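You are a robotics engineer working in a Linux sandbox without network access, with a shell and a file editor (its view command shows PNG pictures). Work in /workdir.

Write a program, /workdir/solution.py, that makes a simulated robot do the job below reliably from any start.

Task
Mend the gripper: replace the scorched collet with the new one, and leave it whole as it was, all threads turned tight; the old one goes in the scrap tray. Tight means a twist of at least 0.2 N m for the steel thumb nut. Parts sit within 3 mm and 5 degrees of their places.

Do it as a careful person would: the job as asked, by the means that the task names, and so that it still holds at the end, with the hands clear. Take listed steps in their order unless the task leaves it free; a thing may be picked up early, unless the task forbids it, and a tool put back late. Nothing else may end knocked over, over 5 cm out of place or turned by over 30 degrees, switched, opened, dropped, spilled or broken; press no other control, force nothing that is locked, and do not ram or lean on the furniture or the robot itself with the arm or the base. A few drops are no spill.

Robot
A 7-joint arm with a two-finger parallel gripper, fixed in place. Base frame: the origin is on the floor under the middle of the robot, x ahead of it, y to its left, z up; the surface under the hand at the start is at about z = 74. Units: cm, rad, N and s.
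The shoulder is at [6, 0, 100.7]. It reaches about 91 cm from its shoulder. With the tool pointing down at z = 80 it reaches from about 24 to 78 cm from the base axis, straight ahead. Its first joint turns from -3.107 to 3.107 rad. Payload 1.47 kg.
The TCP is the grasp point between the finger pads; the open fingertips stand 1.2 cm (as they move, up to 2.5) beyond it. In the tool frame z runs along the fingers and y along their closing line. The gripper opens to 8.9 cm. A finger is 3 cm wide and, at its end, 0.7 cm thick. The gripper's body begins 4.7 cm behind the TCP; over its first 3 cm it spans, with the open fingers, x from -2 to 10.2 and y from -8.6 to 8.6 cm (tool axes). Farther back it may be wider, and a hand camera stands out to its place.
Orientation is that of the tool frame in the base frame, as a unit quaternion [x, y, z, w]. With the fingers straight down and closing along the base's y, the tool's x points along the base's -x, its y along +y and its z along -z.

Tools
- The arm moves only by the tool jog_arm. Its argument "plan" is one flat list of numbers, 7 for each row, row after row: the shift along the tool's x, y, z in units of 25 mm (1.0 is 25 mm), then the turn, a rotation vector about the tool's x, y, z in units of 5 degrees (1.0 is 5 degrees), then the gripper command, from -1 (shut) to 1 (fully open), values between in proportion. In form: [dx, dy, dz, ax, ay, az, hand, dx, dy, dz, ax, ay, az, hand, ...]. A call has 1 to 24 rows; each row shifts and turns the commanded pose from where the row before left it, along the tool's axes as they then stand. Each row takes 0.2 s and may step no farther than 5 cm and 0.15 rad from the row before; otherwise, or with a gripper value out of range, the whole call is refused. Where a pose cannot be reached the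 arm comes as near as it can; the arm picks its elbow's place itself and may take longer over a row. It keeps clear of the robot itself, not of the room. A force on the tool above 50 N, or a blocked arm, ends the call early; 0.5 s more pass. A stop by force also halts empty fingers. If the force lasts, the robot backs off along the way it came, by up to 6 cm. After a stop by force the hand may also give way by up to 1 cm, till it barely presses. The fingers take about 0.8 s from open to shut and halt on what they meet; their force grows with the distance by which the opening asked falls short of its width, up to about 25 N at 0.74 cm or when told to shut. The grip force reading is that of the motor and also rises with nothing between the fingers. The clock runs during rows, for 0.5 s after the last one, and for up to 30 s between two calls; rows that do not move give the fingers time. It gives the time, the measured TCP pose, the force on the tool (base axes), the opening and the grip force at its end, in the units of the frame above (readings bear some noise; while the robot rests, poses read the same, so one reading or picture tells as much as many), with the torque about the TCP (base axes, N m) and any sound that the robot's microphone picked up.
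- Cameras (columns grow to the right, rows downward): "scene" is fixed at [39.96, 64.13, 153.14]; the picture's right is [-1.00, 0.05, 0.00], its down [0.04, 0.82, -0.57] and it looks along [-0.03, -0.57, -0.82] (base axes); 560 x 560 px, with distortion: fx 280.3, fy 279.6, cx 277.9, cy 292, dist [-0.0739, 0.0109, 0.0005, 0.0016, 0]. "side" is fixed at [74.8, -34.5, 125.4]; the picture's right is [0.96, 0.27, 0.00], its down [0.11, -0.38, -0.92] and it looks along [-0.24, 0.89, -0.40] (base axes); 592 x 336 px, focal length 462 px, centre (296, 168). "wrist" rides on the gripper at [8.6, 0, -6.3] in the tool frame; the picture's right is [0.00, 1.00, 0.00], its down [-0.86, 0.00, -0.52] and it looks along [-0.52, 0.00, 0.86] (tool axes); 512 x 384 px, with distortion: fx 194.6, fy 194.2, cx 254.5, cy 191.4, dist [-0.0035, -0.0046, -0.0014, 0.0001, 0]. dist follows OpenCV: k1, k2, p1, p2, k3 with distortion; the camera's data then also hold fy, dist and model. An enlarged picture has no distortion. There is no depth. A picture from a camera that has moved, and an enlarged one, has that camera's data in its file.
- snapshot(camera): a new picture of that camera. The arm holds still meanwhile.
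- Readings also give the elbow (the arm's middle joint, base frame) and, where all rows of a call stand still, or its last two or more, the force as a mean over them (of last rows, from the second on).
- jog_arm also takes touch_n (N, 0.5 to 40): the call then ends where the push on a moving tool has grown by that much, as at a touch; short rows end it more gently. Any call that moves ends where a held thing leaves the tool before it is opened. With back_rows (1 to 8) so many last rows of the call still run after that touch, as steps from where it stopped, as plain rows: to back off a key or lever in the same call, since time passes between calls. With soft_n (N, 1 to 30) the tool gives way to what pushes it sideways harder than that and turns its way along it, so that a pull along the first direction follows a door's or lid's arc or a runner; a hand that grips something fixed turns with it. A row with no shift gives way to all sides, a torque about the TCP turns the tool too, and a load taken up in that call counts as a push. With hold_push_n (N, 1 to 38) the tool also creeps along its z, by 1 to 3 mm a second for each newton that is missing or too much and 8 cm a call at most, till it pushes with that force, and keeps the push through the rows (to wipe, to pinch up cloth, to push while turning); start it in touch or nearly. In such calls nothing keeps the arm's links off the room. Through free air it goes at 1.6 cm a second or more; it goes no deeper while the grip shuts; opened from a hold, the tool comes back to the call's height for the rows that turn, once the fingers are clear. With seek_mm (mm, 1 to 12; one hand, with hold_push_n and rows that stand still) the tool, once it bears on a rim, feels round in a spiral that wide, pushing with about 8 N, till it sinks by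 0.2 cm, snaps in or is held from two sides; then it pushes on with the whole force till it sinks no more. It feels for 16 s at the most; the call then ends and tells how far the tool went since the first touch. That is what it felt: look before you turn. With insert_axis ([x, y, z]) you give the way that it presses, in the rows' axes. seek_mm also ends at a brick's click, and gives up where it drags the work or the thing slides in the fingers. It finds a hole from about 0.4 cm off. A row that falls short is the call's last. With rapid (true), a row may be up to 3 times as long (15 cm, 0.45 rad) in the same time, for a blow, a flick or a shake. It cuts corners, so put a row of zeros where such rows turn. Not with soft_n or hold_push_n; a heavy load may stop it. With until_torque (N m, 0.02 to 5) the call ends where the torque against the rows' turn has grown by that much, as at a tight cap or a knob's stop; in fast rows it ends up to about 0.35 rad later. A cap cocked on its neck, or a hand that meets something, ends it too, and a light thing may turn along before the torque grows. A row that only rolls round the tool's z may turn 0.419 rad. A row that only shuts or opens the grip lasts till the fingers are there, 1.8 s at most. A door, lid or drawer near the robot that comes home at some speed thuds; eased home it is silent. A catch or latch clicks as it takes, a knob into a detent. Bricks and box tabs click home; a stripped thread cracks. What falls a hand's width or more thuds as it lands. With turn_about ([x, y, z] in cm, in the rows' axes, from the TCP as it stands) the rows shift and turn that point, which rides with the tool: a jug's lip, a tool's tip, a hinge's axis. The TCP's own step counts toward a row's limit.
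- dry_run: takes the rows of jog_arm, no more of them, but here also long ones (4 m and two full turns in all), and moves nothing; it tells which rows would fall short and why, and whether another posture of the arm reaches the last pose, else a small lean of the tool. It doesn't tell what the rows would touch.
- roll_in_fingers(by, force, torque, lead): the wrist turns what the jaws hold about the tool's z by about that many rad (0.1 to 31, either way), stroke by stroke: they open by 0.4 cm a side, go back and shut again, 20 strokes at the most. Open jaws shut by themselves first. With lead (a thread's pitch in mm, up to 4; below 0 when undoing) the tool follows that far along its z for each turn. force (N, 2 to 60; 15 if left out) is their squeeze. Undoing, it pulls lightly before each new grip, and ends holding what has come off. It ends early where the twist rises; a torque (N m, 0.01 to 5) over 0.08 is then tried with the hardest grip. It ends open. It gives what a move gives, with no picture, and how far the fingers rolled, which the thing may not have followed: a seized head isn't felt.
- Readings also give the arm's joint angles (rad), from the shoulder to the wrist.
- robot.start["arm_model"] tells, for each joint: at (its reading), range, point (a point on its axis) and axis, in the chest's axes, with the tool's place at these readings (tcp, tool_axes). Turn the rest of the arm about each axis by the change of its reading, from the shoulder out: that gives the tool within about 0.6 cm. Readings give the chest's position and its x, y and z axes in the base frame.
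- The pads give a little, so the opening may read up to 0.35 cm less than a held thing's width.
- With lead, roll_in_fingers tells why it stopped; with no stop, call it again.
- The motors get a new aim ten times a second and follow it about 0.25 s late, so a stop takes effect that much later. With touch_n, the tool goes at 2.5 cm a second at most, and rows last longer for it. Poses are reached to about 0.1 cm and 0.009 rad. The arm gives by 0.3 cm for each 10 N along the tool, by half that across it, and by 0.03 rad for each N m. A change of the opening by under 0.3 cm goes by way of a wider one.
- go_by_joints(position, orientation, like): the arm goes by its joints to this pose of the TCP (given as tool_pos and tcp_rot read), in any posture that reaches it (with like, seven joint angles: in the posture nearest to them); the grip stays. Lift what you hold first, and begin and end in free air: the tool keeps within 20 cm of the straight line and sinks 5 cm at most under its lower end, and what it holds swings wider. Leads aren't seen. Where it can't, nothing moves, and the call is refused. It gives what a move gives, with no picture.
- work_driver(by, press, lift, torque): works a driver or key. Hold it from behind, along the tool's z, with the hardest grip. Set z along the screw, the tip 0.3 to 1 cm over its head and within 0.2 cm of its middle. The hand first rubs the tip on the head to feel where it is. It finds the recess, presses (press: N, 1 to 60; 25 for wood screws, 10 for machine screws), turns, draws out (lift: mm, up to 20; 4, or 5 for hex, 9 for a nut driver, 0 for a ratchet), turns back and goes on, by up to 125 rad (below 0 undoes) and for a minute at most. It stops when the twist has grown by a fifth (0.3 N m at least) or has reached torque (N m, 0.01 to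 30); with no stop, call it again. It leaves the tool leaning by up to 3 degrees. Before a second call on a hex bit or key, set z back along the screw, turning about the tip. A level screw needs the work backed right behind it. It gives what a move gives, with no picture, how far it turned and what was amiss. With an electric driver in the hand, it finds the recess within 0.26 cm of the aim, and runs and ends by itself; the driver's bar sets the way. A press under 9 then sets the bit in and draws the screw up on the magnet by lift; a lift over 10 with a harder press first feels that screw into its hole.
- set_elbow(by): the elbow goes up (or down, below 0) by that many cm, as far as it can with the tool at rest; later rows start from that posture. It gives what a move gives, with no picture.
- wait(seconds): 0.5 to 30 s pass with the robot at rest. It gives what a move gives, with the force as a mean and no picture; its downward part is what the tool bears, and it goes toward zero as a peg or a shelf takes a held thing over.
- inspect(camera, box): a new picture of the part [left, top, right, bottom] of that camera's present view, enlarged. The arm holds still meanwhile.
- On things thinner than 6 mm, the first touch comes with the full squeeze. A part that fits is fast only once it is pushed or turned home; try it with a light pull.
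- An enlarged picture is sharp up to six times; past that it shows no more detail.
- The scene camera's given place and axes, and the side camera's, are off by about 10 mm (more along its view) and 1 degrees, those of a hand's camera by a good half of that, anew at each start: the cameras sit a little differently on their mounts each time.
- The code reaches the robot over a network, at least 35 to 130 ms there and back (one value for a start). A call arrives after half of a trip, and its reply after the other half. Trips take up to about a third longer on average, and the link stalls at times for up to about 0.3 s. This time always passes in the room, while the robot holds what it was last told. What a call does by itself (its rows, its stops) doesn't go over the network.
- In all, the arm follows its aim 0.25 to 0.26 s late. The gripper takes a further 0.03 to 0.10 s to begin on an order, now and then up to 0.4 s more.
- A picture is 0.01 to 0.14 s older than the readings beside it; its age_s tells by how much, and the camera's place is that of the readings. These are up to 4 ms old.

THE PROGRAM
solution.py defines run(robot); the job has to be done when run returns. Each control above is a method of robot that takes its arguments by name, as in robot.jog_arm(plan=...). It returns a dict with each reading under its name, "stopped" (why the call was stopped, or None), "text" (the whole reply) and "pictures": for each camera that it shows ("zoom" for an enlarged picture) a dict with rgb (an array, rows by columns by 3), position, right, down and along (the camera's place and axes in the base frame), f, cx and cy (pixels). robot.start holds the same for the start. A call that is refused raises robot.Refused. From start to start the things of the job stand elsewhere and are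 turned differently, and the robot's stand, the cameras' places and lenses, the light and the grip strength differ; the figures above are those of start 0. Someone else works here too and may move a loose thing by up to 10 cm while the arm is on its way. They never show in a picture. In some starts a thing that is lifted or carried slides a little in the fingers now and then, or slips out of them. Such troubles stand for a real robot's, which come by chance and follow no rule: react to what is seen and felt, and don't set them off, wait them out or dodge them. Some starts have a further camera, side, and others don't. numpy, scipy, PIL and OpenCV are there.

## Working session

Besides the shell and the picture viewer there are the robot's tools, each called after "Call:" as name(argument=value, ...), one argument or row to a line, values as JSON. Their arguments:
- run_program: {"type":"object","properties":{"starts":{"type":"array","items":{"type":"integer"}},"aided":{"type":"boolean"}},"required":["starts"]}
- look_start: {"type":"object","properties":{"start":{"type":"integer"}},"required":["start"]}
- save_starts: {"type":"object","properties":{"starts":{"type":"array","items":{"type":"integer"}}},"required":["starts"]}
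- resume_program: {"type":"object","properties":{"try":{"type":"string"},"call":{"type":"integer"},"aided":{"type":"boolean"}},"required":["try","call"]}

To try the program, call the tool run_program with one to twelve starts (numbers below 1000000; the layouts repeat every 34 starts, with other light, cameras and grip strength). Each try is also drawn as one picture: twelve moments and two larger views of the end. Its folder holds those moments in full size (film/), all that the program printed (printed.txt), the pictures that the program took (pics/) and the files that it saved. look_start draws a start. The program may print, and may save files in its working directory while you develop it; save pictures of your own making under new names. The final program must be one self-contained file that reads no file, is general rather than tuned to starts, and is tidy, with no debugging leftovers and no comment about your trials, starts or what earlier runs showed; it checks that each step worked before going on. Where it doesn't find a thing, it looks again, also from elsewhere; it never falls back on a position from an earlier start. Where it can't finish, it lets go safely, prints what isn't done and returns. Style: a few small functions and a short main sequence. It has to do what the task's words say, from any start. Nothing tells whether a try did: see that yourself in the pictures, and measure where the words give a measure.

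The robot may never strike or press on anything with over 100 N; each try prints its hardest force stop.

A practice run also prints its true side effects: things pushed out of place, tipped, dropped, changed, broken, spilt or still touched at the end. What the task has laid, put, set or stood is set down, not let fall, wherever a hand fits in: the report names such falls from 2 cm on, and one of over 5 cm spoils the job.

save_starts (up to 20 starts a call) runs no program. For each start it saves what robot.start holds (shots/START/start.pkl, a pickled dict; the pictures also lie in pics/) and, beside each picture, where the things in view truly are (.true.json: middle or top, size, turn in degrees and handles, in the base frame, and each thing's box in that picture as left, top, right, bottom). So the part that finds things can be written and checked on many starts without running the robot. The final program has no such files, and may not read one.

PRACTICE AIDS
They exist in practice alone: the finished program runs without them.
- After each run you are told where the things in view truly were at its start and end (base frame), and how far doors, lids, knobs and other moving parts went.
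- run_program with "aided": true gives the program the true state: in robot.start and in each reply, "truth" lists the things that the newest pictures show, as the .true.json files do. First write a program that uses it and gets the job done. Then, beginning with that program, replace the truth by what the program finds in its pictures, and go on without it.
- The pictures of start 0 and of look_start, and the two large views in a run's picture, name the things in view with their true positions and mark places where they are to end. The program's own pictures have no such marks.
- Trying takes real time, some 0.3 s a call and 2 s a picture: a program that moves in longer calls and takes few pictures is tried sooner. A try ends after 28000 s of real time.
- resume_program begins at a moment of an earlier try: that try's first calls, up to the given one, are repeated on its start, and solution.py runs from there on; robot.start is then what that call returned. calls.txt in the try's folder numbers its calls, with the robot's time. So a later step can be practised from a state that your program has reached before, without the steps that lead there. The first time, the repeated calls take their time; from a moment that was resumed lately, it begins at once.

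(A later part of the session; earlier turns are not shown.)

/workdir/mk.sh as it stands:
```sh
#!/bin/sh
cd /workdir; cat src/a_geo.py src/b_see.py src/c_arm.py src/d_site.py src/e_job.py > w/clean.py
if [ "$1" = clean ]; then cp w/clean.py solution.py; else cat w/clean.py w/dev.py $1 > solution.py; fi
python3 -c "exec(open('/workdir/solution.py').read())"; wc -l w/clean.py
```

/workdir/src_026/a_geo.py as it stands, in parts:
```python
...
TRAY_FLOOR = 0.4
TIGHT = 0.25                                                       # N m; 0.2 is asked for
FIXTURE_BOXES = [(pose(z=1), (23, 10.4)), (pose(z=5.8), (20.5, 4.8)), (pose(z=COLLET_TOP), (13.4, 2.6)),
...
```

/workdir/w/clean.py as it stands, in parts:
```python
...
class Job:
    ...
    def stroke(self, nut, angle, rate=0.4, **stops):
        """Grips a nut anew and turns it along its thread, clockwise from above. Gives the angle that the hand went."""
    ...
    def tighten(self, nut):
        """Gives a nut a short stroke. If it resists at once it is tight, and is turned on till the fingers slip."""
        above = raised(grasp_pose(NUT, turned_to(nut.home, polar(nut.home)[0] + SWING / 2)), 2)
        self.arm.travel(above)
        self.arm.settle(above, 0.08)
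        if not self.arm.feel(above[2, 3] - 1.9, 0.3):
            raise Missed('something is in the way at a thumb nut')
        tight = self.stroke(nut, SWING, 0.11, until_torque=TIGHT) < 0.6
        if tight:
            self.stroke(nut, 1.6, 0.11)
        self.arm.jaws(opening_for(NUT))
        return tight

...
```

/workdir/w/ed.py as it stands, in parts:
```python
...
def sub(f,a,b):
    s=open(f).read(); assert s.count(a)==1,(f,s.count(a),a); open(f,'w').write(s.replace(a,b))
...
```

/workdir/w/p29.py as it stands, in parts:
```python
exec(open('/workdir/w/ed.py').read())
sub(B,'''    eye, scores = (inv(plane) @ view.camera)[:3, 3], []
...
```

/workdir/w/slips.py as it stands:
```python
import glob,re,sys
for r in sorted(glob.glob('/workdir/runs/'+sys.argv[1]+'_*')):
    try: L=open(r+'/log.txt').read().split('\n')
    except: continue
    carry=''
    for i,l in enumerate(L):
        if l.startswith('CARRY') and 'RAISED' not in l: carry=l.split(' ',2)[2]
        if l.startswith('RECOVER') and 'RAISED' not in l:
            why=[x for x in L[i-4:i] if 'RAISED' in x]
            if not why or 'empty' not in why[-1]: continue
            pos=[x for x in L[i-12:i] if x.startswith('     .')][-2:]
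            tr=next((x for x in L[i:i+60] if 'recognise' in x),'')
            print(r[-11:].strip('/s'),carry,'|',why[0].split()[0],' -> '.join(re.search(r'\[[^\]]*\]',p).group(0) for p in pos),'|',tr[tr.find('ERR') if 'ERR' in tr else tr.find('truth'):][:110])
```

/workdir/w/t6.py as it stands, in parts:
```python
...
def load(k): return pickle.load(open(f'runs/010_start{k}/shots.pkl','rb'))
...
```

```bash
cd /workdir && cp -r src src_030 && python3 - <<'E'
exec(open('/workdir/w/ed.py').read())
sub(A,"TIGHT = 0.25  ","TIGHT = 0.22  ")
sub(J,"self.stroke(nut, 1.6, 0.11)","self.stroke(nut, 1.6, 0.05)")
E
grep -n "TIGHT =" src/a_geo.py; ./mk.sh; cat w/dev.py; cat w/sum.sh; cat w/t3.py
```

```text
138:TIGHT = 0.22                                                       # N m; 0.2 is asked for
1072 w/clean.py


# ================================================================ DEV LOGGING
import pickle, time, traceback
np.set_printoptions(suppress=True, precision=2, linewidth=200)
_LOG = None; _SHOTS = []; _T = {'t': 0, 'truth': []}
def log(*a):
    global _LOG
    if _LOG is None: _LOG = open('log.txt', 'w')
    print(*a, file=_LOG, flush=True)
def _p(f):
    if f is None or not isinstance(f, np.ndarray) or f.shape != (4, 4):
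        k = getattr(f, 'kind', f); return k.name + (' INVERTED' if k.round else ' LYING') * bool(k.righted) if isinstance(k, Kind) else getattr(f, '__name__', f)
    up = f if f[2, 2] > 0 else f @ DOWN
    return '%s%s' % (f[:3, 3], Rotation.from_matrix(up[:3, :3]).as_euler('ZYX', degrees=True).round(1))
_note = Arm.note
def _note2(self, r, aim=None):
    _T['t'] = r['t']
    try: _note(self, r, aim)
    finally:
        ex = {k: v for k, v in r.items() if k not in ('text', 'pictures', 'truth', 'chest position', 'chest axes', 't', 'tool_pos', 'tcp_rot', 'contact_force', 'torque', 'gripper_width', 'grasp_force', 'joint angles', 'elbow', "joints allow a turn about the tool's z of", 'mean force', 'arm_model') and v}
        log('     .', r['t'], _p(self.tool), 'aim', (self.aim - self.tool)[:3, 3], 'F', r['contact_force'], 'Tz', r['torque'][2], 'w', r['gripper_width'], r['grasp_force'], 'q3', r['joint angles'][2], 'q5', r['joint angles'][4], 'q7', r['joint angles'][6], 'ez', r['elbow'][2], str(ex)[:330].replace('the force on the tool changed by as much as was asked', 'touch') if ex else '')
Arm.note = _note2
_view = Arm.view
def _view2(self, place, span):
    robot = self.robot
    class R:
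        def inspect(s, **k):
            r = robot.inspect(**k); _T['truth'] = r.get('truth', [])
            pic = dict(r['pictures']['zoom']); pic['png'] = cv2.imencode('.png', pic.pop('rgb'))[1]
            _SHOTS.append(dict(pic=pic, tool=self.tool, mount=self.mount, place=place, truth=_T['truth'], t=_T['t'], tag='<'.join([f.name for f in traceback.extract_stack()[-4::-1] if f.name != 'g'][:2])))
            log('   shot', len(_SHOTS) - 1, k['box']); return r
    self.robot = R()
    try: return _view(self, place, span)
    finally: self.robot = robot
Arm.view = _view2
def _truth(kind, place):
    c = [t for t in _T['truth'] if kind.name in t['name'] and 'centre' in t]
    if not c or place is None: return 'truth %s' % [(t['centre'], t['yaw'], t['tilt']) for t in c]
    t = min(c, key=lambda t: norm(t['centre'][:2] - place[:2, 3]))
    return 'ERR %s yaw %s tilt %s' % (raised(place, 0)[:3, 3] - place[:3, 2] * kind.size[2] / 2 * (kind.round or not kind.righted) - t['centre'], t['yaw'], t['tilt'])
def _wrap(owner, name, ind, extra=None):
    f = owner[name] if isinstance(owner, dict) else getattr(owner, name)
    def g(*a, **k):
        args = [_p(x) for x in a if not isinstance(x, (Job, Arm, View, Bench))]
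        if not extra: log(ind + name.upper(), _T['t'], *args)
        t0 = time.process_time()
        try: r = f(*a, **k)
        except Exception as e:
            log(ind + name.upper(), 'RAISED', repr(e)); raise
        if extra: log(ind + name, *args, '->', extra(a, r), '(%.1fs)' % (time.process_time() - t0))
        return r
    g.__name__ = name
    owner.__setitem__(name, g) if isinstance(owner, dict) else setattr(owner, name, g)
G = globals()
for n in ('survey', 'take_apart', 'change_collet', 'put_together', 'tighten_nuts', 'check', 'withdraw', 'carry', 'recover'): _wrap(Job, n, '')
for n in ('find', 'take', 'seat', 'set_down', 'scrap', 'unscrew', 'set_right', 'release', 'let_go', 'drag'): _wrap(Job, n, ' ')
_wrap(Job, 'tighten', '', lambda a, r: '%.2f' % r)
_wrap(Job, 'stroke', '   ', lambda a, r: '%.2f z %.2f' % (r, a[0].arm.z))
_wrap(Job, 'run_down', ' ', lambda a, r: r)
_wrap(Job, 'roomiest', '  ', lambda a, r: '%s polar %s room %.1f' % (_p(r), polar(r @ inv(a[0].grip)), a[0].room(r @ inv(a[0].grip), a[0].held)))
_wrap(Job, 'grasps', '  ', lambda a, r: (lambda t: '%s polar %s room %.1f' % (_p(t), polar(t), a[0].room(t, a[1])))(max(r, key=lambda t: a[0].room(t, a[1]))))
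_wrap(Bench, 'reserve', '  ', lambda a, r: '%s local %s' % (_p(r), (inv(a[0].fixture) @ r)[:2, 3]))
_wrap(Arm, 'feel', '   ', lambda a, r: '%s z %.2f' % (r, a[0].z))
_wrap(Arm, 'settle', '   ', lambda a, r: 'off %s' % ((a[0].tool - a[1])[:3, 3]))
_wrap(G, 'calibrate', ' ', lambda a, r: '%s %s' % (_p(r), _truth(STRIPPER, None)))
_wrap(G, 'fit', '     ', lambda a, r: '%s %.2f' % (r[0].round(3).tolist(), r[1]))
_fit = G['fit']
_wrap(G, 'recognise', '  ', lambda a, r: '%.2f %s %s' % (r[0], _p(r[1]), _truth(a[1], r[1] if r[0] > 0.5 else None)))
_wrap(G, 'measure', '  ', lambda a, r: 'moved %s %s' % (_p(inv(a[2]) @ r), _truth(a[1], r)))
_wrap(Job, 'at_home', '  ', lambda a, r: r)
_wrap(Job, 'sightings', '  ', lambda a, r: [_p(x) for x in r])
_wrap(Job, 'haul', '  '); _wrap(Arm, 'unwind', '  ')
_wrap(G, 'candidates', '   ', lambda a, r: ['%.2f %s' % (x[0], x[1][:3, 3]) for x in r[:3]])
_wrap(G, 'tint', '   ', lambda a, r: '%.2f' % r)
_p0 = _p
def _p(f):
    if callable(f) or hasattr(f, '__next__') or isinstance(f, (list, tuple)) or (isinstance(f, np.ndarray) and f.shape != (4, 4)): return getattr(f, '__name__', '')
    return _p0(f)
_run = run
def run(robot):
    try: _run(robot)
    except Exception:
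        log(traceback.format_exc()); raise
    finally: pickle.dump(_SHOTS, open('shots.pkl', 'wb'))
#!/bin/sh
for r in /workdir/runs/$1*; do echo "== $(basename $r) $(cat $r/printed.txt | cut -c1-100)"; grep 'RAISED' $r/log.txt | grep -v '^CARRY\|^ SEAT\|^ SET_DOWN' | sed 's/^ *//; s/Missed//' | cut -c1-70 | uniq -c | sed 's/^ *//' | tr '\n' ';'; echo " seats $(grep -c '^ SEAT [0-9]' $r/log.txt) gauges $(grep -c '^  measure' $r/log.txt) maxq3 $(grep -o 'q3 [-0-9.]*' $r/log.txt | tr -d - | sort -k2 -n | tail -1) reach $(grep -c 'out of reach' $r/log.txt)"; awk '/^TIGHTEN_NUTS/{p=1} p' $r/log.txt | grep '   stroke' | awk '{printf "%s ", $(NF-3)}'; echo; done
exec(open('/workdir/w/h.py').read())
import os
for r in sorted(glob.glob('/workdir/runs/'+sys.argv[1]+'_*')):
    S=pickle.load(open(r+'/shots.pkl','rb'))
    def nuts(ss):
        d={}
        for s in ss:
            for t in s['truth']:
                if 'nut' in t['name'] and 'centre' in t and t['centre'][2]>84: d[round(t['centre'][1]/4)]=(t['centre'][2],t['yaw'])
        return [d[k] for k in sorted(d)]
    a,b=nuts(S[:5]),nuts([s for s in S if 'check' in s['tag'] or 'at_home' in s['tag']][-4:])
    print(os.path.basename(r),a,b,[round((y[1]-x[1]+180)%360-180) for x,y in zip(a,b)])
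```

Call:
run_program(
  starts=[191,302,305,228,229,230,231,232,233,234,235,236],
  aided=true,
)

```text
start 191: the program ran to its end; ended at 1635 s after 802 calls; force stops 0; side effects: none; picture: runs/031_start191/film.png
truly, at the start (base frame, cm): collet middle [24.6, 60.5, 81.8], turned 0.0 degrees; new collet middle [37.0, 45.0, 76.0], turned 176.0 degrees; collet middle [31.8, 60.5, 81.8], turned 0.0 degrees; collet middle [35.4, 60.5, 81.8], turned 0.0 degrees; silver keeper plate middle [30.0, 60.5, 80.6], turned 0.0 degrees; black stripper plate middle [30.0, 60.5, 83.4], turned 0.0 degrees; white spacer middle [21.2, 60.5, 82.0], turned 0.0 degrees; white spacer middle [38.8, 60.5, 82.0], turned 0.0 degrees; steel thumb nut middle [21.2, 60.5, 84.5], turned 0.0 degrees; steel thumb nut middle [38.8, 60.5, 84.5], turned 0.0 degrees; scorched collet middle [28.2, 60.5, 81.8], turned 0.0 degrees; scrap top [7.9, 69.6, 74.4], turned -20.0 degrees; scrap tray middle [7.9, 69.6, 75.5], turned -20.0 degrees
truly, at the end (base frame, cm): collet middle [24.6, 60.5, 81.8], turned 0.0 degrees; new collet middle [28.3, 60.5, 81.8], turned 110.0 degrees; collet middle [31.8, 60.5, 81.8], turned 0.0 degrees; collet middle [35.4, 60.5, 81.8], turned 0.0 degrees; silver keeper plate middle [30.0, 60.5, 80.6], turned 0.0 degrees; black stripper plate middle [30.1, 60.5, 83.4], turned 0.0 degrees; white spacer middle [21.3, 60.5, 82.0], turned 1.0 degrees; white spacer middle [38.9, 60.5, 82.0], turned -113.0 degrees; steel thumb nut middle [21.2, 60.5, 84.5], turned -12.0 degrees; steel thumb nut middle [38.8, 60.5, 84.5], turned 90.0 degrees; scorched collet middle [8.9, 69.3, 76.4], turned 89.0 degrees; scrap top [7.9, 69.6, 74.4],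 turned -20.0 degrees; scrap tray middle [7.9, 69.6, 75.5], turned -20.0 degrees

start 302: the program ran to its end; ended at 1270 s after 623 calls; force stops 0; side effects: none; picture: runs/031_start302/film.png
truly, at the start (base frame, cm): collet middle [53.1, 46.6, 81.8], turned -45.0 degrees; new collet middle [35.6, 41.2, 76.0], turned -51.0 degrees; collet middle [58.2, 41.5, 81.8], turned -45.0 degrees; collet middle [60.7, 39.0, 81.8], turned -45.0 degrees; silver keeper plate middle [56.9, 42.8, 80.6], turned -45.0 degrees; black stripper plate middle [56.9, 42.8, 83.4], turned -45.0 degrees; white spacer middle [50.7, 49.0, 82.0], turned -45.0 degrees; white spacer middle [63.1, 36.6, 82.0], turned -45.0 degrees; steel thumb nut middle [50.7, 49.0, 84.5], turned -45.0 degrees; steel thumb nut middle [63.1, 36.6, 84.5], turned -45.0 degrees; scorched collet middle [55.6, 44.1, 81.8], turned -45.0 degrees; scrap top [34.6, 62.4, 74.4], turned -42.0 degrees
truly, at the end (base frame, cm): collet middle [53.1, 46.6, 81.8], turned -45.0 degrees; new collet middle [55.7, 44.1, 81.8], turned -151.0 degrees; collet middle [58.2, 41.5, 81.8], turned -45.0 degrees; collet middle [60.7, 39.0, 81.8], turned -45.0 degrees; silver keeper plate middle [57.0, 42.8, 80.6], turned -45.0 degrees; black stripper plate middle [57.0, 42.8, 83.4], turned -45.0 degrees; white spacer middle [50.7, 49.0, 82.0], turned -45.0 degrees; white spacer middle [63.2, 36.6, 82.0], turned -45.0 degrees; steel thumb nut middle [50.7, 49.0, 84.5], turned -39.0 degrees; steel thumb nut middle [63.1, 36.6, 84.5], turned -98.0 degrees; scorched collet middle [34.8, 62.5, 76.4], turned 65.0 degrees; scrap top [34.6, 62.4, 74.4], turned -42.0 degrees; scrap tray middle [34.6, 62.4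, 75.5], turned -42.0 degrees

start 305: the program ran to its end; ended at 1466 s after 755 calls; force stops 0; side effects: none; picture: runs/031_start305/film.png
truly, at the start (base frame, cm): collet middle [60.2, 32.5, 81.8], turned -45.0 degrees; new collet middle [73.7, 29.7, 76.0], turned -1.0 degrees; collet middle [65.3, 27.4, 81.8], turned -45.0 degrees; collet middle [67.8, 24.8, 81.8], turned -45.0 degrees; silver keeper plate middle [64.0, 28.6, 80.6], turned -45.0 degrees; black stripper plate middle [64.0, 28.6, 83.4], turned -45.0 degrees; white spacer middle [57.8, 34.9, 82.0], turned -45.0 degrees; white spacer middle [70.2, 22.4, 82.0], turned -45.0 degrees; steel thumb nut middle [57.8, 34.9, 84.5], turned -45.0 degrees; steel thumb nut middle [70.2, 22.4, 84.5], turned -45.0 degrees; scorched collet middle [62.7, 29.9, 81.8], turned -45.0 degrees; scrap top [55.3, 53.7, 74.4], turned -44.0 degrees; scrap tray middle [55.3, 53.7, 75.5], turned -44.0 degrees
truly, at the end (base frame, cm): collet middle [60.2, 32.5, 81.8], turned -45.0 degrees; new collet middle [62.7, 29.9, 81.8], turned 98.0 degrees; collet middle [65.3, 27.4, 81.8], turned -45.0 degrees; collet middle [67.8, 24.8, 81.8], turned -45.0 degrees; silver keeper plate middle [64.0, 28.6, 80.6], turned -45.0 degrees; black stripper plate middle [64.1, 28.6, 83.4], turned -45.0 degrees; white spacer middle [57.8, 34.8, 82.0], turned -45.0 degrees; white spacer middle [70.3, 22.4, 82.0], turned -13.0 degrees; steel thumb nut middle [57.8, 34.9, 84.5], turned -55.0 degrees; steel thumb nut middle [70.2, 22.4, 84.5], turned -104.0 degrees; scorched collet middle [55.4, 53.9, 76.4], turned -133.0 degrees; scrap top [55.3, 53.7, 74.4], turned -44.0 degrees; scrap tray middle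 [55.3, 53.7, 75.5], turned -44.0 degrees

start 228: the program ran to its end; ended at 1511 s after 769 calls; force stops 0; side effects: none; picture: runs/031_start228/film.png
truly, at the start (base frame, cm): collet middle [53.1, 39.5, 81.8], turned -45.0 degrees; new collet middle [54.1, 50.2, 76.0], turned 153.0 degrees; collet middle [58.2, 34.4, 81.8], turned -45.0 degrees; collet middle [60.7, 31.9, 81.8], turned -45.0 degrees; silver keeper plate middle [56.9, 35.7, 80.6], turned -45.0 degrees; black stripper plate middle [56.9, 35.7, 83.4], turned -45.0 degrees; white spacer middle [50.7, 41.9, 82.0], turned -45.0 degrees; steel thumb nut middle [50.7, 41.9, 84.5], turned -45.0 degrees; steel thumb nut middle [63.1, 29.5, 84.5], turned -45.0 degrees; scorched collet middle [55.6, 37.0, 81.8], turned -45.0 degrees; scrap top [39.1, 58.7, 74.4], turned -53.0 degrees
truly, at the end (base frame, cm): collet middle [53.1, 39.5, 81.8], turned -45.0 degrees; new collet middle [55.7, 37.0, 81.8], turned 51.0 degrees; collet middle [58.2, 34.4, 81.8], turned -45.0 degrees; collet middle [60.7, 31.9, 81.8], turned -45.0 degrees; silver keeper plate middle [57.0, 35.7, 80.6], turned -45.0 degrees; black stripper plate middle [57.0, 35.7, 83.4], turned -45.0 degrees; white spacer middle [50.8, 42.0, 82.0], turned -45.0 degrees; steel thumb nut middle [50.7, 41.9, 84.5], turned -33.0 degrees; steel thumb nut middle [63.1, 29.5, 84.5], turned -131.0 degrees; scorched collet middle [39.0, 58.8, 76.4], turned 61.0 degrees; scrap top [39.1, 58.7, 74.4], turned -53.0 degrees; scrap tray middle [39.1, 58.7, 75.5], turned -53.0 degrees

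start 229: the program ran to its end; ended at 1409 s after 716 calls; force stops 0; side effects: none; picture: runs/031_start229/film.png
truly, at the start (base frame, cm): collet middle [56.6, 43.1, 81.8], turned -45.0 degrees; new collet middle [77.3, 27.8, 76.0], turned 88.0 degrees; collet middle [61.7, 38.0, 81.8], turned -45.0 degrees; collet middle [64.3, 35.4, 81.8], turned -45.0 degrees; silver keeper plate middle [60.5, 39.2, 80.6], turned -45.0 degrees; black stripper plate middle [60.5, 39.2, 83.4], turned -45.0 degrees; white spacer middle [54.2, 45.5, 82.0], turned -45.0 degrees; steel thumb nut middle [54.2, 45.5, 84.5], turned -45.0 degrees; steel thumb nut middle [66.7, 33.0, 84.5], turned -45.0 degrees; scorched collet middle [59.2, 40.5, 81.8], turned -45.0 degrees; scrap top [40.9, 65.0, 74.4], turned -55.0 degrees
truly, at the end (base frame, cm): collet middle [56.6, 43.1, 81.8], turned -45.0 degrees; new collet middle [59.2, 40.5, 81.8], turned -158.0 degrees; collet middle [61.7, 38.0, 81.8], turned -45.0 degrees; collet middle [64.3, 35.4, 81.8], turned -45.0 degrees; silver keeper plate middle [60.5, 39.3, 80.6], turned -45.0 degrees; black stripper plate middle [60.5, 39.2, 83.4], turned -45.0 degrees; white spacer middle [54.3, 45.5, 82.0], turned -45.0 degrees; steel thumb nut middle [54.2, 45.5, 84.5], turned 82.0 degrees; steel thumb nut middle [66.7, 33.0, 84.5], turned -113.0 degrees; scorched collet middle [40.2, 64.8, 76.4], turned -118.0 degrees; scrap top [40.9, 65.0, 74.4], turned -55.0 degrees; scrap tray middle [40.9, 65.0, 75.5], turned -55.0 degrees

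start 230: the program ran to its end; ended at 1307 s after 670 calls; force stops 0; side effects: none; picture: runs/031_start230/film.png
truly, at the start (base frame, cm): collet middle [53.1, 46.6, 81.8], turned -45.0 degrees; new collet middle [80.8, 37.4, 76.0], turned 28.0 degrees; collet middle [58.2, 41.5, 81.8], turned -45.0 degrees; collet middle [60.7, 39.0, 81.8], turned -45.0 degrees; silver keeper plate middle [56.9, 42.8, 80.6], turned -45.0 degrees; black stripper plate middle [56.9, 42.8, 83.4], turned -45.0 degrees; white spacer middle [50.7, 49.0, 82.0], turned -45.0 degrees; steel thumb nut middle [50.7, 49.0, 84.5], turned -45.0 degrees; steel thumb nut middle [63.1, 36.6, 84.5], turned -45.0 degrees; scorched collet middle [55.6, 44.1, 81.8], turned -45.0 degrees; scrap top [43.0, 61.6, 74.4], turned -71.0 degrees
truly, at the end (base frame, cm): collet middle [53.1, 46.6, 81.8], turned -45.0 degrees; new collet middle [55.7, 44.1, 81.8], turned -43.0 degrees; collet middle [58.2, 41.5, 81.8], turned -45.0 degrees; collet middle [60.8, 39.0, 81.8], turned -45.0 degrees; silver keeper plate middle [56.9, 42.8, 80.6], turned -45.0 degrees; black stripper plate middle [57.0, 42.8, 83.4], turned -45.0 degrees; white spacer middle [50.7, 49.0, 82.0], turned -44.0 degrees; steel thumb nut middle [50.7, 49.0, 84.5], turned -162.0 degrees; steel thumb nut middle [63.1, 36.6, 84.5], turned -126.0 degrees; scorched collet middle [43.3, 61.8, 76.4], turned 59.0 degrees; scrap top [43.0, 61.6, 74.4], turned -71.0 degrees; scrap tray middle [43.0, 61.6, 75.5], turned -71.0 degrees

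start 231: the program ran to its end; ended at 1305 s after 674 calls; force stops 0; side effects: none; picture: runs/031_start231/film.png
truly, at the start (base frame, cm): collet middle [60.5, -14.6, 81.8], turned -90.0 degrees; new collet middle [46.4, -36.1, 76.0], turned 3.0 degrees; collet middle [60.5, -21.8, 81.8], turned -90.0 degrees; collet middle [60.5, -25.4, 81.8], turned -90.0 degrees; silver keeper plate middle [60.5, -20.0, 80.6], turned -90.0 degrees; black stripper plate middle [60.5, -20.0, 83.4], turned -90.0 degrees; white spacer middle [60.5, -28.8, 82.0], turned -90.0 degrees; steel thumb nut middle [60.5, -11.2, 84.5], turned -90.0 degrees; steel thumb nut middle [60.5, -28.8, 84.5], turned -90.0 degrees; scorched collet middle [60.5, -18.2, 81.8], turned -90.0 degrees; scrap top [68.8, 10.8, 74.4], turned -103.0 degrees
truly, at the end (base frame, cm): collet middle [60.5, -14.6, 81.8], turned -90.0 degrees; new collet middle [60.6, -18.2, 81.8], turned -45.0 degrees; collet middle [60.5, -21.8, 81.8], turned -90.0 degrees; collet middle [60.5, -25.4, 81.8], turned -90.0 degrees; silver keeper plate middle [60.5, -19.9, 80.6], turned -90.0 degrees; black stripper plate middle [60.6, -20.1, 83.4], turned -90.0 degrees; white spacer middle [60.5, -11.2, 82.0], turned -66.0 degrees; white spacer middle [60.5, -28.8, 82.0], turned -90.0 degrees; steel thumb nut middle [60.5, -11.2, 84.5], turned -94.0 degrees; steel thumb nut middle [60.5, -28.8, 84.5], turned -159.0 degrees; scorched collet middle [68.8, 10.8, 76.4], turned -4.0 degrees; scrap top [68.8, 10.8, 74.4], turned -103.0 degrees; scrap tray middle [68.8, 10.8, 75.5], turned -103.0 degrees

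start 232: the program ran to its end; ended at 1332 s after 702 calls; force stops 0; side effects: none; picture: runs/031_start232/film.png
truly, at the start (base frame, cm): collet middle [60.2, 39.5, 81.8], turned -45.0 degrees; new collet middle [56.0, 32.1, 76.0], turned 13.0 degrees; collet middle [65.3, 34.4, 81.8], turned -45.0 degrees; collet middle [67.8, 31.9, 81.8], turned -45.0 degrees; silver keeper plate middle [64.0, 35.7, 80.6], turned -45.0 degrees; black stripper plate middle [64.0, 35.7, 83.4], turned -45.0 degrees; white spacer middle [57.8, 41.9, 82.0], turned -45.0 degrees; white spacer middle [70.2, 29.5, 82.0], turned -45.0 degrees; steel thumb nut middle [57.8, 41.9, 84.5], turned -45.0 degrees; steel thumb nut middle [70.2, 29.5, 84.5], turned -45.0 degrees; scorched collet middle [62.7, 37.0, 81.8], turned -45.0 degrees; scrap top [41.0, 52.2, 74.4], turned -51.0 degrees
truly, at the end (base frame, cm): collet middle [60.2, 39.5, 81.8], turned -45.0 degrees; new collet middle [62.8, 37.0, 81.8], turned -64.0 degrees; collet middle [65.3, 34.4, 81.8], turned -45.0 degrees; collet middle [67.8, 31.9, 81.8], turned -45.0 degrees; silver keeper plate middle [64.0, 35.6, 80.6], turned -45.0 degrees; black stripper plate middle [64.1, 35.7, 83.4], turned -45.0 degrees; white spacer middle [57.8, 42.0, 82.0], turned -46.0 degrees; white spacer middle [70.3, 29.5, 82.0], turned -45.0 degrees; steel thumb nut middle [57.8, 41.9, 84.5], turned -48.0 degrees; steel thumb nut middle [70.2, 29.5, 84.5], turned -109.0 degrees; scorched collet middle [41.0, 52.2, 76.4], turned 56.0 degrees; scrap top [41.0, 52.2, 74.4], turned -51.0 degrees; scrap tray middle [41.0, 52.2, 75.5], turned -51.0 degrees

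start 233: the program ran to its end; ended at 1395 s after 689 calls; force stops 0; side effects: none; picture: runs/031_start233/film.png
truly, at the start (base frame, cm): collet middle [53.1, 46.6, 81.8], turned -45.0 degrees; new collet middle [73.1, 38.1, 76.0], turned 30.0 degrees; collet middle [58.2, 41.5, 81.8], turned -45.0 degrees; collet middle [60.7, 39.0, 81.8], turned -45.0 degrees; silver keeper plate middle [56.9, 42.8, 80.6], turned -45.0 degrees; black stripper plate middle [56.9, 42.8, 83.4], turned -45.0 degrees; white spacer middle [63.1, 36.6, 82.0], turned -45.0 degrees; steel thumb nut middle [50.7, 49.0, 84.5], turned -45.0 degrees; steel thumb nut middle [63.1, 36.6, 84.5], turned -45.0 degrees; scorched collet middle [55.6, 44.1, 81.8], turned -45.0 degrees; scrap top [45.3, 63.8, 74.4], turned -73.0 degrees
truly, at the end (base frame, cm): collet middle [53.1, 46.6, 81.8], turned -45.0 degrees; new collet middle [55.7, 44.1, 81.8], turned 148.0 degrees; collet middle [58.2, 41.5, 81.8], turned -45.0 degrees; collet middle [60.7, 39.0, 81.8], turned -45.0 degrees; silver keeper plate middle [56.9, 42.8, 80.6], turned -45.0 degrees; black stripper plate middle [57.0, 42.8, 83.4], turned -45.0 degrees; white spacer middle [63.2, 36.6, 82.0], turned -45.0 degrees; steel thumb nut middle [50.7, 49.0, 84.5], turned -45.0 degrees; steel thumb nut middle [63.1, 36.6, 84.5], turned -121.0 degrees; scorched collet middle [45.8, 64.4, 76.4], turned -122.0 degrees; scrap top [45.3, 63.7, 74.4], turned -73.0 degrees; scrap tray middle [45.3, 63.7, 75.5], turned -73.0 degrees

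start 234: the program ran to its end; ended at 1444 s after 732 calls; force stops 0; side effects: none; picture: runs/031_start234/film.png
truly, at the start (base frame, cm): collet middle [53.1, 46.6, 81.8], turned -45.0 degrees; new collet middle [35.6, 41.2, 76.0], turned -51.0 degrees; collet middle [58.2, 41.5, 81.8], turned -45.0 degrees; collet middle [60.7, 39.0, 81.8], turned -45.0 degrees; silver keeper plate middle [56.9, 42.8, 80.6], turned -45.0 degrees; black stripper plate middle [56.9, 42.8, 83.4], turned -45.0 degrees; white spacer middle [63.1, 36.6, 82.0], turned -45.0 degrees; steel thumb nut middle [50.7, 49.0, 84.5], turned -45.0 degrees; steel thumb nut middle [63.1, 36.6, 84.5], turned -45.0 degrees; scorched collet middle [55.6, 44.1, 81.8], turned -45.0 degrees; scrap top [34.6, 62.4, 74.4], turned -42.0 degrees
truly, at the end (base frame, cm): collet middle [53.1, 46.6, 81.8], turned -45.0 degrees; new collet middle [55.7, 44.1, 81.8], turned -150.0 degrees; collet middle [58.2, 41.5, 81.8], turned -45.0 degrees; collet middle [60.7, 39.0, 81.8], turned -45.0 degrees; silver keeper plate middle [57.0, 42.8, 80.6], turned -45.0 degrees; black stripper plate middle [57.0, 42.7, 83.4], turned -45.0 degrees; white spacer middle [50.7, 49.0, 82.0], turned -38.0 degrees; white spacer middle [63.1, 36.6, 82.0], turned -44.0 degrees; steel thumb nut middle [50.7, 49.0, 84.5], turned -164.0 degrees; steel thumb nut middle [63.1, 36.6, 84.5], turned -118.0 degrees; scorched collet middle [34.7, 62.5, 76.4], turned 65.0 degrees; scrap top [34.6, 62.4, 74.4], turned -42.0 degrees; scrap tray middle [34.6, 62.4, 75.5], turned -42.0 degrees

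start 235: the program ran to its end; ended at 1361 s after 691 calls; force stops 0; side effects: none; picture: runs/031_start235/film.png
truly, at the start (base frame, cm): collet middle [53.1, 39.5, 81.8], turned -45.0 degrees; new collet middle [40.9, 38.2, 76.0], turned -100.0 degrees; collet middle [58.2, 34.4, 81.8], turned -45.0 degrees; collet middle [60.7, 31.9, 81.8], turned -45.0 degrees; silver keeper plate middle [56.9, 35.7, 80.6], turned -45.0 degrees; black stripper plate middle [56.9, 35.7, 83.4], turned -45.0 degrees; white spacer middle [63.1, 29.5, 82.0], turned -45.0 degrees; steel thumb nut middle [50.7, 41.9, 84.5], turned -45.0 degrees; steel thumb nut middle [63.1, 29.5, 84.5], turned -45.0 degrees; scorched collet middle [55.6, 37.0, 81.8], turned -45.0 degrees; scrap top [32.2, 54.7, 74.4], turned -27.0 degrees; scrap tray middle [32.2, 54.7, 75.5], turned -27.0 degrees
truly, at the end (base frame, cm): collet middle [53.1, 39.5, 81.8], turned -45.0 degrees; new collet middle [55.7, 37.0, 81.8], turned -12.0 degrees; collet middle [58.2, 34.4, 81.8], turned -45.0 degrees; collet middle [60.8, 31.9, 81.8], turned -45.0 degrees; silver keeper plate middle [56.9, 35.8, 80.6], turned -45.0 degrees; black stripper plate middle [57.0, 35.7, 83.4], turned -45.0 degrees; white spacer middle [50.7, 42.0, 82.0], turned -45.0 degrees; white spacer middle [63.2, 29.5, 82.0], turned -45.0 degrees; steel thumb nut middle [50.7, 41.9, 84.5], turned -53.0 degrees; steel thumb nut middle [63.1, 29.5, 84.5], turned -125.0 degrees; scorched collet middle [32.2, 54.6, 76.4], turned -115.0 degrees; scrap top [32.2, 54.7, 74.4], turned -27.0 degrees; scrap tray middle [32.2, 54.7, 75.5], turned -27.0 degrees

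start 236: the program ran to its end; ended at 1323 s after 690 calls; force stops 0; side effects: none; picture: runs/031_start236/film.png
truly, at the start (base frame, cm): collet middle [60.2, 32.5, 81.8], turned -45.0 degrees; new collet middle [80.3, 16.1, 76.0], turned -144.0 degrees; collet middle [65.3, 27.4, 81.8], turned -45.0 degrees; collet middle [67.8, 24.8, 81.8], turned -45.0 degrees; silver keeper plate middle [64.0, 28.6, 80.6], turned -45.0 degrees; black stripper plate middle [64.0, 28.6, 83.4], turned -45.0 degrees; white spacer middle [57.8, 34.9, 82.0], turned -45.0 degrees; white spacer middle [70.2, 22.4, 82.0], turned -45.0 degrees; steel thumb nut middle [57.8, 34.9, 84.5], turned -45.0 degrees; steel thumb nut middle [70.2, 22.4, 84.5], turned -45.0 degrees; scorched collet middle [62.7, 29.9, 81.8], turned -45.0 degrees; scrap top [42.4, 51.6, 74.4], turned -61.0 degrees
truly, at the end (base frame, cm): collet middle [60.2, 32.5, 81.8], turned -45.0 degrees; new collet middle [62.8, 30.0, 81.8], turned 158.0 degrees; collet middle [65.3, 27.4, 81.8], turned -45.0 degrees; collet middle [67.8, 24.8, 81.8], turned -45.0 degrees; silver keeper plate middle [64.0, 28.6, 80.6], turned -45.0 degrees; black stripper plate middle [64.1, 28.6, 83.4], turned -45.0 degrees; white spacer middle [57.8, 34.9, 82.0], turned -45.0 degrees; white spacer middle [70.2, 22.4, 82.0], turned -45.0 degrees; steel thumb nut middle [57.8, 34.9, 84.5], turned -43.0 degrees; steel thumb nut middle [70.2, 22.4, 84.5], turned -112.0 degrees; scorched collet middle [42.4, 51.6, 76.4], turned 55.0 degrees; scrap top [42.4, 51.6, 74.4], turned -61.0 degrees; scrap tray middle [42.4, 51.6, 75.5], turned -61.0 degrees
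```

```bash
cd /workdir; sh w/sum.sh 031; python3 w/slips.py 031; ls runs/031_start191; python3 w/t3.py 031
```

```text
== 031_start191 
2 HAUL RAISED ('the fingers are empty');1 FEEL RAISED ('the fingers are empty');1 TAKE RAISED ('the fingers are empty');1 HAUL RAISED ('the fingers are empty'); seats 8 gauges 7 maxq3 q3 1.232 reach 0
2.40 2.40 2.40 2.40 0.27 1.59 0.90 0.38 1.60 0.76 0.41 1.59 0.26 1.59 0.39 1.60 0.34 1.59 0.38 1.59 0.44 1.59 
== 031_start228 
1 HAUL RAISED ('the fingers are empty');1 FEEL RAISED ('the fingers are empty');1 TAKE RAISED ('the fingers are empty'); seats 8 gauges 7 maxq3 q3 1.29 reach 0
2.40 2.40 2.40 2.40 0.11 1.59 0.59 1.60 0.18 1.59 0.00 1.60 0.19 1.60 0.03 1.60 
== 031_start229 
1 HAUL RAISED ('the fingers are empty'); seats 7 gauges 7 maxq3 q3 2.08 reach 0
2.39 2.40 2.35 2.35 0.22 1.58 0.18 1.58 0.24 1.58 0.22 1.58 0.25 1.58 0.24 1.58 
== 031_start230 
 seats 7 gauges 7 maxq3 q3 1.04 reach 0
2.40 2.40 2.40 2.40 0.34 1.59 0.46 1.60 0.41 1.58 0.02 1.60 0.43 1.59 0.03 1.60 
== 031_start231 
 seats 7 gauges 7 maxq3 q3 1.525 reach 0
2.40 2.40 2.37 2.39 0.25 1.59 0.41 1.58 0.29 1.58 0.04 1.59 0.28 1.59 0.05 1.59 
== 031_start232 
 seats 7 gauges 7 maxq3 q3 1.515 reach 0
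2.40 2.40 2.39 2.40 0.31 1.58 0.24 1.59 0.04 1.59 0.05 1.59 0.01 1.59 0.09 1.58 
== 031_start233 
 seats 7 gauges 7 maxq3 q3 1.031 reach 0
2.40 2.40 2.39 2.39 0.33 1.59 0.46 1.58 0.51 1.59 0.03 1.59 0.02 1.60 0.01 1.60 
== 031_start234 
1 TAKE RAISED ('the fingers are empty'); seats 7 gauges 8 maxq3 q3 1.061 reach 0
2.40 2.40 2.40 2.40 0.33 1.59 0.98 0.02 1.59 0.14 1.59 0.47 1.59 0.34 1.58 0.02 1.59 0.04 1.59 
== 031_start235 
1 FEEL RAISED ('the fingers are empty');1 TAKE RAISED ('the fingers are empty'); seats 7 gauges 7 maxq3 q3 1.503 reach 0
2.40 2.40 2.40 2.40 0.35 1.59 0.71 0.01 1.60 0.23 1.58 0.02 1.60 0.40 1.59 0.05 1.60 0.45 1.59 
== 031_start236 
 seats 7 gauges 7 maxq3 q3 0.871 reach 0
2.40 2.39 2.37 2.39 0.16 1.59 0.27 1.59 0.19 1.59 0.04 1.59 0.20 1.59 0.07 1.58 
== 031_start302 
 seats 7 gauges 7 maxq3 q3 1.086 reach 0
2.40 2.39 2.40 2.39 0.33 1.60 0.32 1.60 0.35 1.59 0.03 1.60 0.40 1.59 0.06 1.59 
== 031_start305 
2 HAUL RAISED ('the fingers are empty'); seats 8 gauges 7 maxq3 q3 1.314 reach 0
2.40 2.40 2.39 2.39 0.39 1.59 0.60 0.04 1.59 0.13 1.59 0.43 1.59 0.46 1.60 0.44 1.59 0.02 1.59 
31_start191 spacer park | HAUL [38.84 50.47 82.19] -> [12.91 47.23 82.05] | truth [([21.2, 60.5, 82.0], 0.0, 0), ([22.2, 50.0, 75.0], 16.0, 0)] (0.0s)
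31_start191 keeper plate park | HAUL [29.94 50.56 82.09] -> [ 2.32 50.51 82.  ] | truth [([12.2, 52.4, 74.4], 0.0, 0)] (0.3s)
31_start191 keeper plate seat | FEEL [-5.67 47.56 76.46] -> [-5.69 47.48 81.11] | ERR [-0.06  0.06  0.01] yaw 0.0 tilt 0 (0.2s)
31_start191 thumb nut seat | HAUL [38.73 50.32 89.49] -> [38.73 51.59 89.41] | truth [([21.2, 60.5, 84.6], -87.0, 0), ([44.5, 50.3, 74.7], 33.0, 0)] (0.0s)
31_start228 spacer seat | HAUL [21.61 34.13 82.07] -> [42.05 31.36 82.21] | truth [([50.7, 42.0, 82.0], -45.0, 0)] (0.0s)
31_start228 thumb nut seat | FEEL [30.38 29.79 76.76] -> [30.47 29.79 81.05] | truth [([34.1, 26.8, 74.7], 5.0, 180), ([39.8, 20.8, 74.7], -162.0, 0)] (0.0s)
31_start229 thumb nut park | HAUL [54.25 45.47 89.72] -> [47.17 38.42 89.69] | truth [([48.7, 40.3, 74.7], -16.0, 0), ([49.1, 18.1, 74.7], -150.0, 0)] (0.0s)
31_start234 spacer seat | TAKE [26.04 36.9  76.77] -> [26.04 36.9  76.78] | truth [([31.6, 30.1, 75.0], -130.0, 0)] (0.0s)
31_start235 keeper plate seat | FEEL [67.94 -2.82 76.34] -> [67.92 -2.81 79.58] | ERR [ 0.02 -0.02  0.04] yaw -45.0 tilt 0 (0.2s)
31_start305 keeper plate park | HAUL [56.89 21.62 89.4 ] -> [56.78 21.43 82.85] | ERR [ 0.02 -0.05 -0.01] yaw -45.0 tilt 0 (0.2s)
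31_start305 thumb nut seat | HAUL [48.05 11.6  82.2 ] -> [49.21 16.26 82.09] | truth [([48.8, 13.2, 74.7], -170.0, 0), ([37.1, 23.7, 74.7], -127.0, 0)] (0.0s)
calls.txt
film
film.png
log.txt
pics
printed.txt
shots.pkl
solution.py
031_start191 [(84.5, 0.0)] [(84.5, 90.0)] [90]
031_start228 [(84.5, -45.0), (84.5, -45.0)] [(84.5, -131.0), (84.5, -33.0)] [-86, 12]
031_start229 [(84.5, -45.0), (84.5, -45.0)] [(84.5, -113.0), (84.5, 82.0)] [-68, 127]
031_start230 [(84.5, -45.0), (84.5, -45.0)] [(84.5, -126.0), (84.5, -162.0)] [-81, -117]
031_start231 [(84.5, -90.0), (84.5, -90.0)] [(84.5, -159.0), (84.5, -94.0)] [-69, -4]
031_start232 [(84.5, -45.0), (84.5, -45.0)] [(84.5, -109.0), (84.5, -48.0)] [-64, -3]
031_start233 [(84.5, -45.0), (84.5, -45.0)] [(84.5, -121.0), (84.5, -45.0)] [-76, 0]
031_start234 [(84.5, -45.0), (84.5, -45.0)] [(84.5, -118.0), (84.5, -164.0)] [-73, -119]
031_start235 [(84.5, -45.0), (84.5, -45.0)] [(84.5, -125.0), (84.5, -53.0)] [-80, -8]
031_start236 [(84.5, -45.0), (84.5, -45.0)] [(84.5, -112.0), (84.5, -43.0)] [-67, 2]
031_start302 [(84.5, -45.0), (84.5, -45.0)] [(84.5, -98.0), (84.5, -39.0)] [-53, 6]
031_start305 [(84.5, -45.0), (84.5, -45.0)] [(84.5, -104.0), (84.5, -55.0)] [-59, -10]
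```

View /workdir/runs/031_start191/film.png

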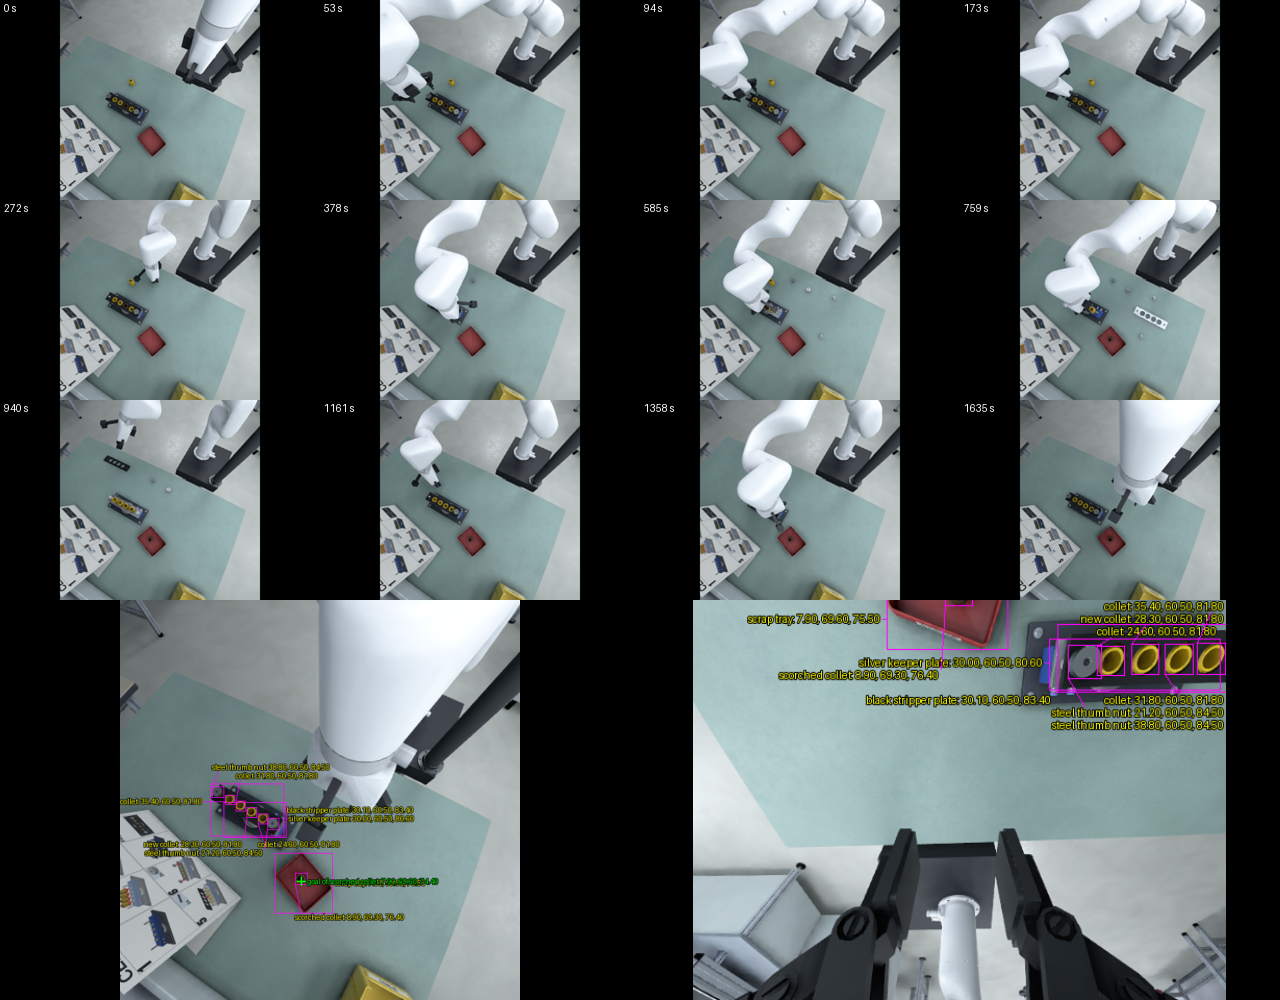

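```bash
cd /workdir && ./mk.sh clean && cp -r src src_031 && python3 -m pyflakes solution.py 2>&1 | head; grep -n "print\|open(\|truth" solution.py; python3 - <<'E'
import pickle,glob,numpy as np
v=[]
for f in sorted(glob.glob('shots/*/start.pkl')):
    s=pickle.load(open(f,'rb')); v.append(s['chest position'])
v=np.array(v); print(len(v), v.min(0), v.max(0))
E
```

```text
1072 w/clean.py
python3.13: No module named pyflakes
1070:        print(f'Stopped: {trouble}. Not done: {", ".join(step.__name__.replace("_", " ") for step in steps)}.')
40 [-2.0000e-02 -1.0000e-02  1.0069e+02] [2.0000e-02 2.0000e-02 1.0073e+02]
```

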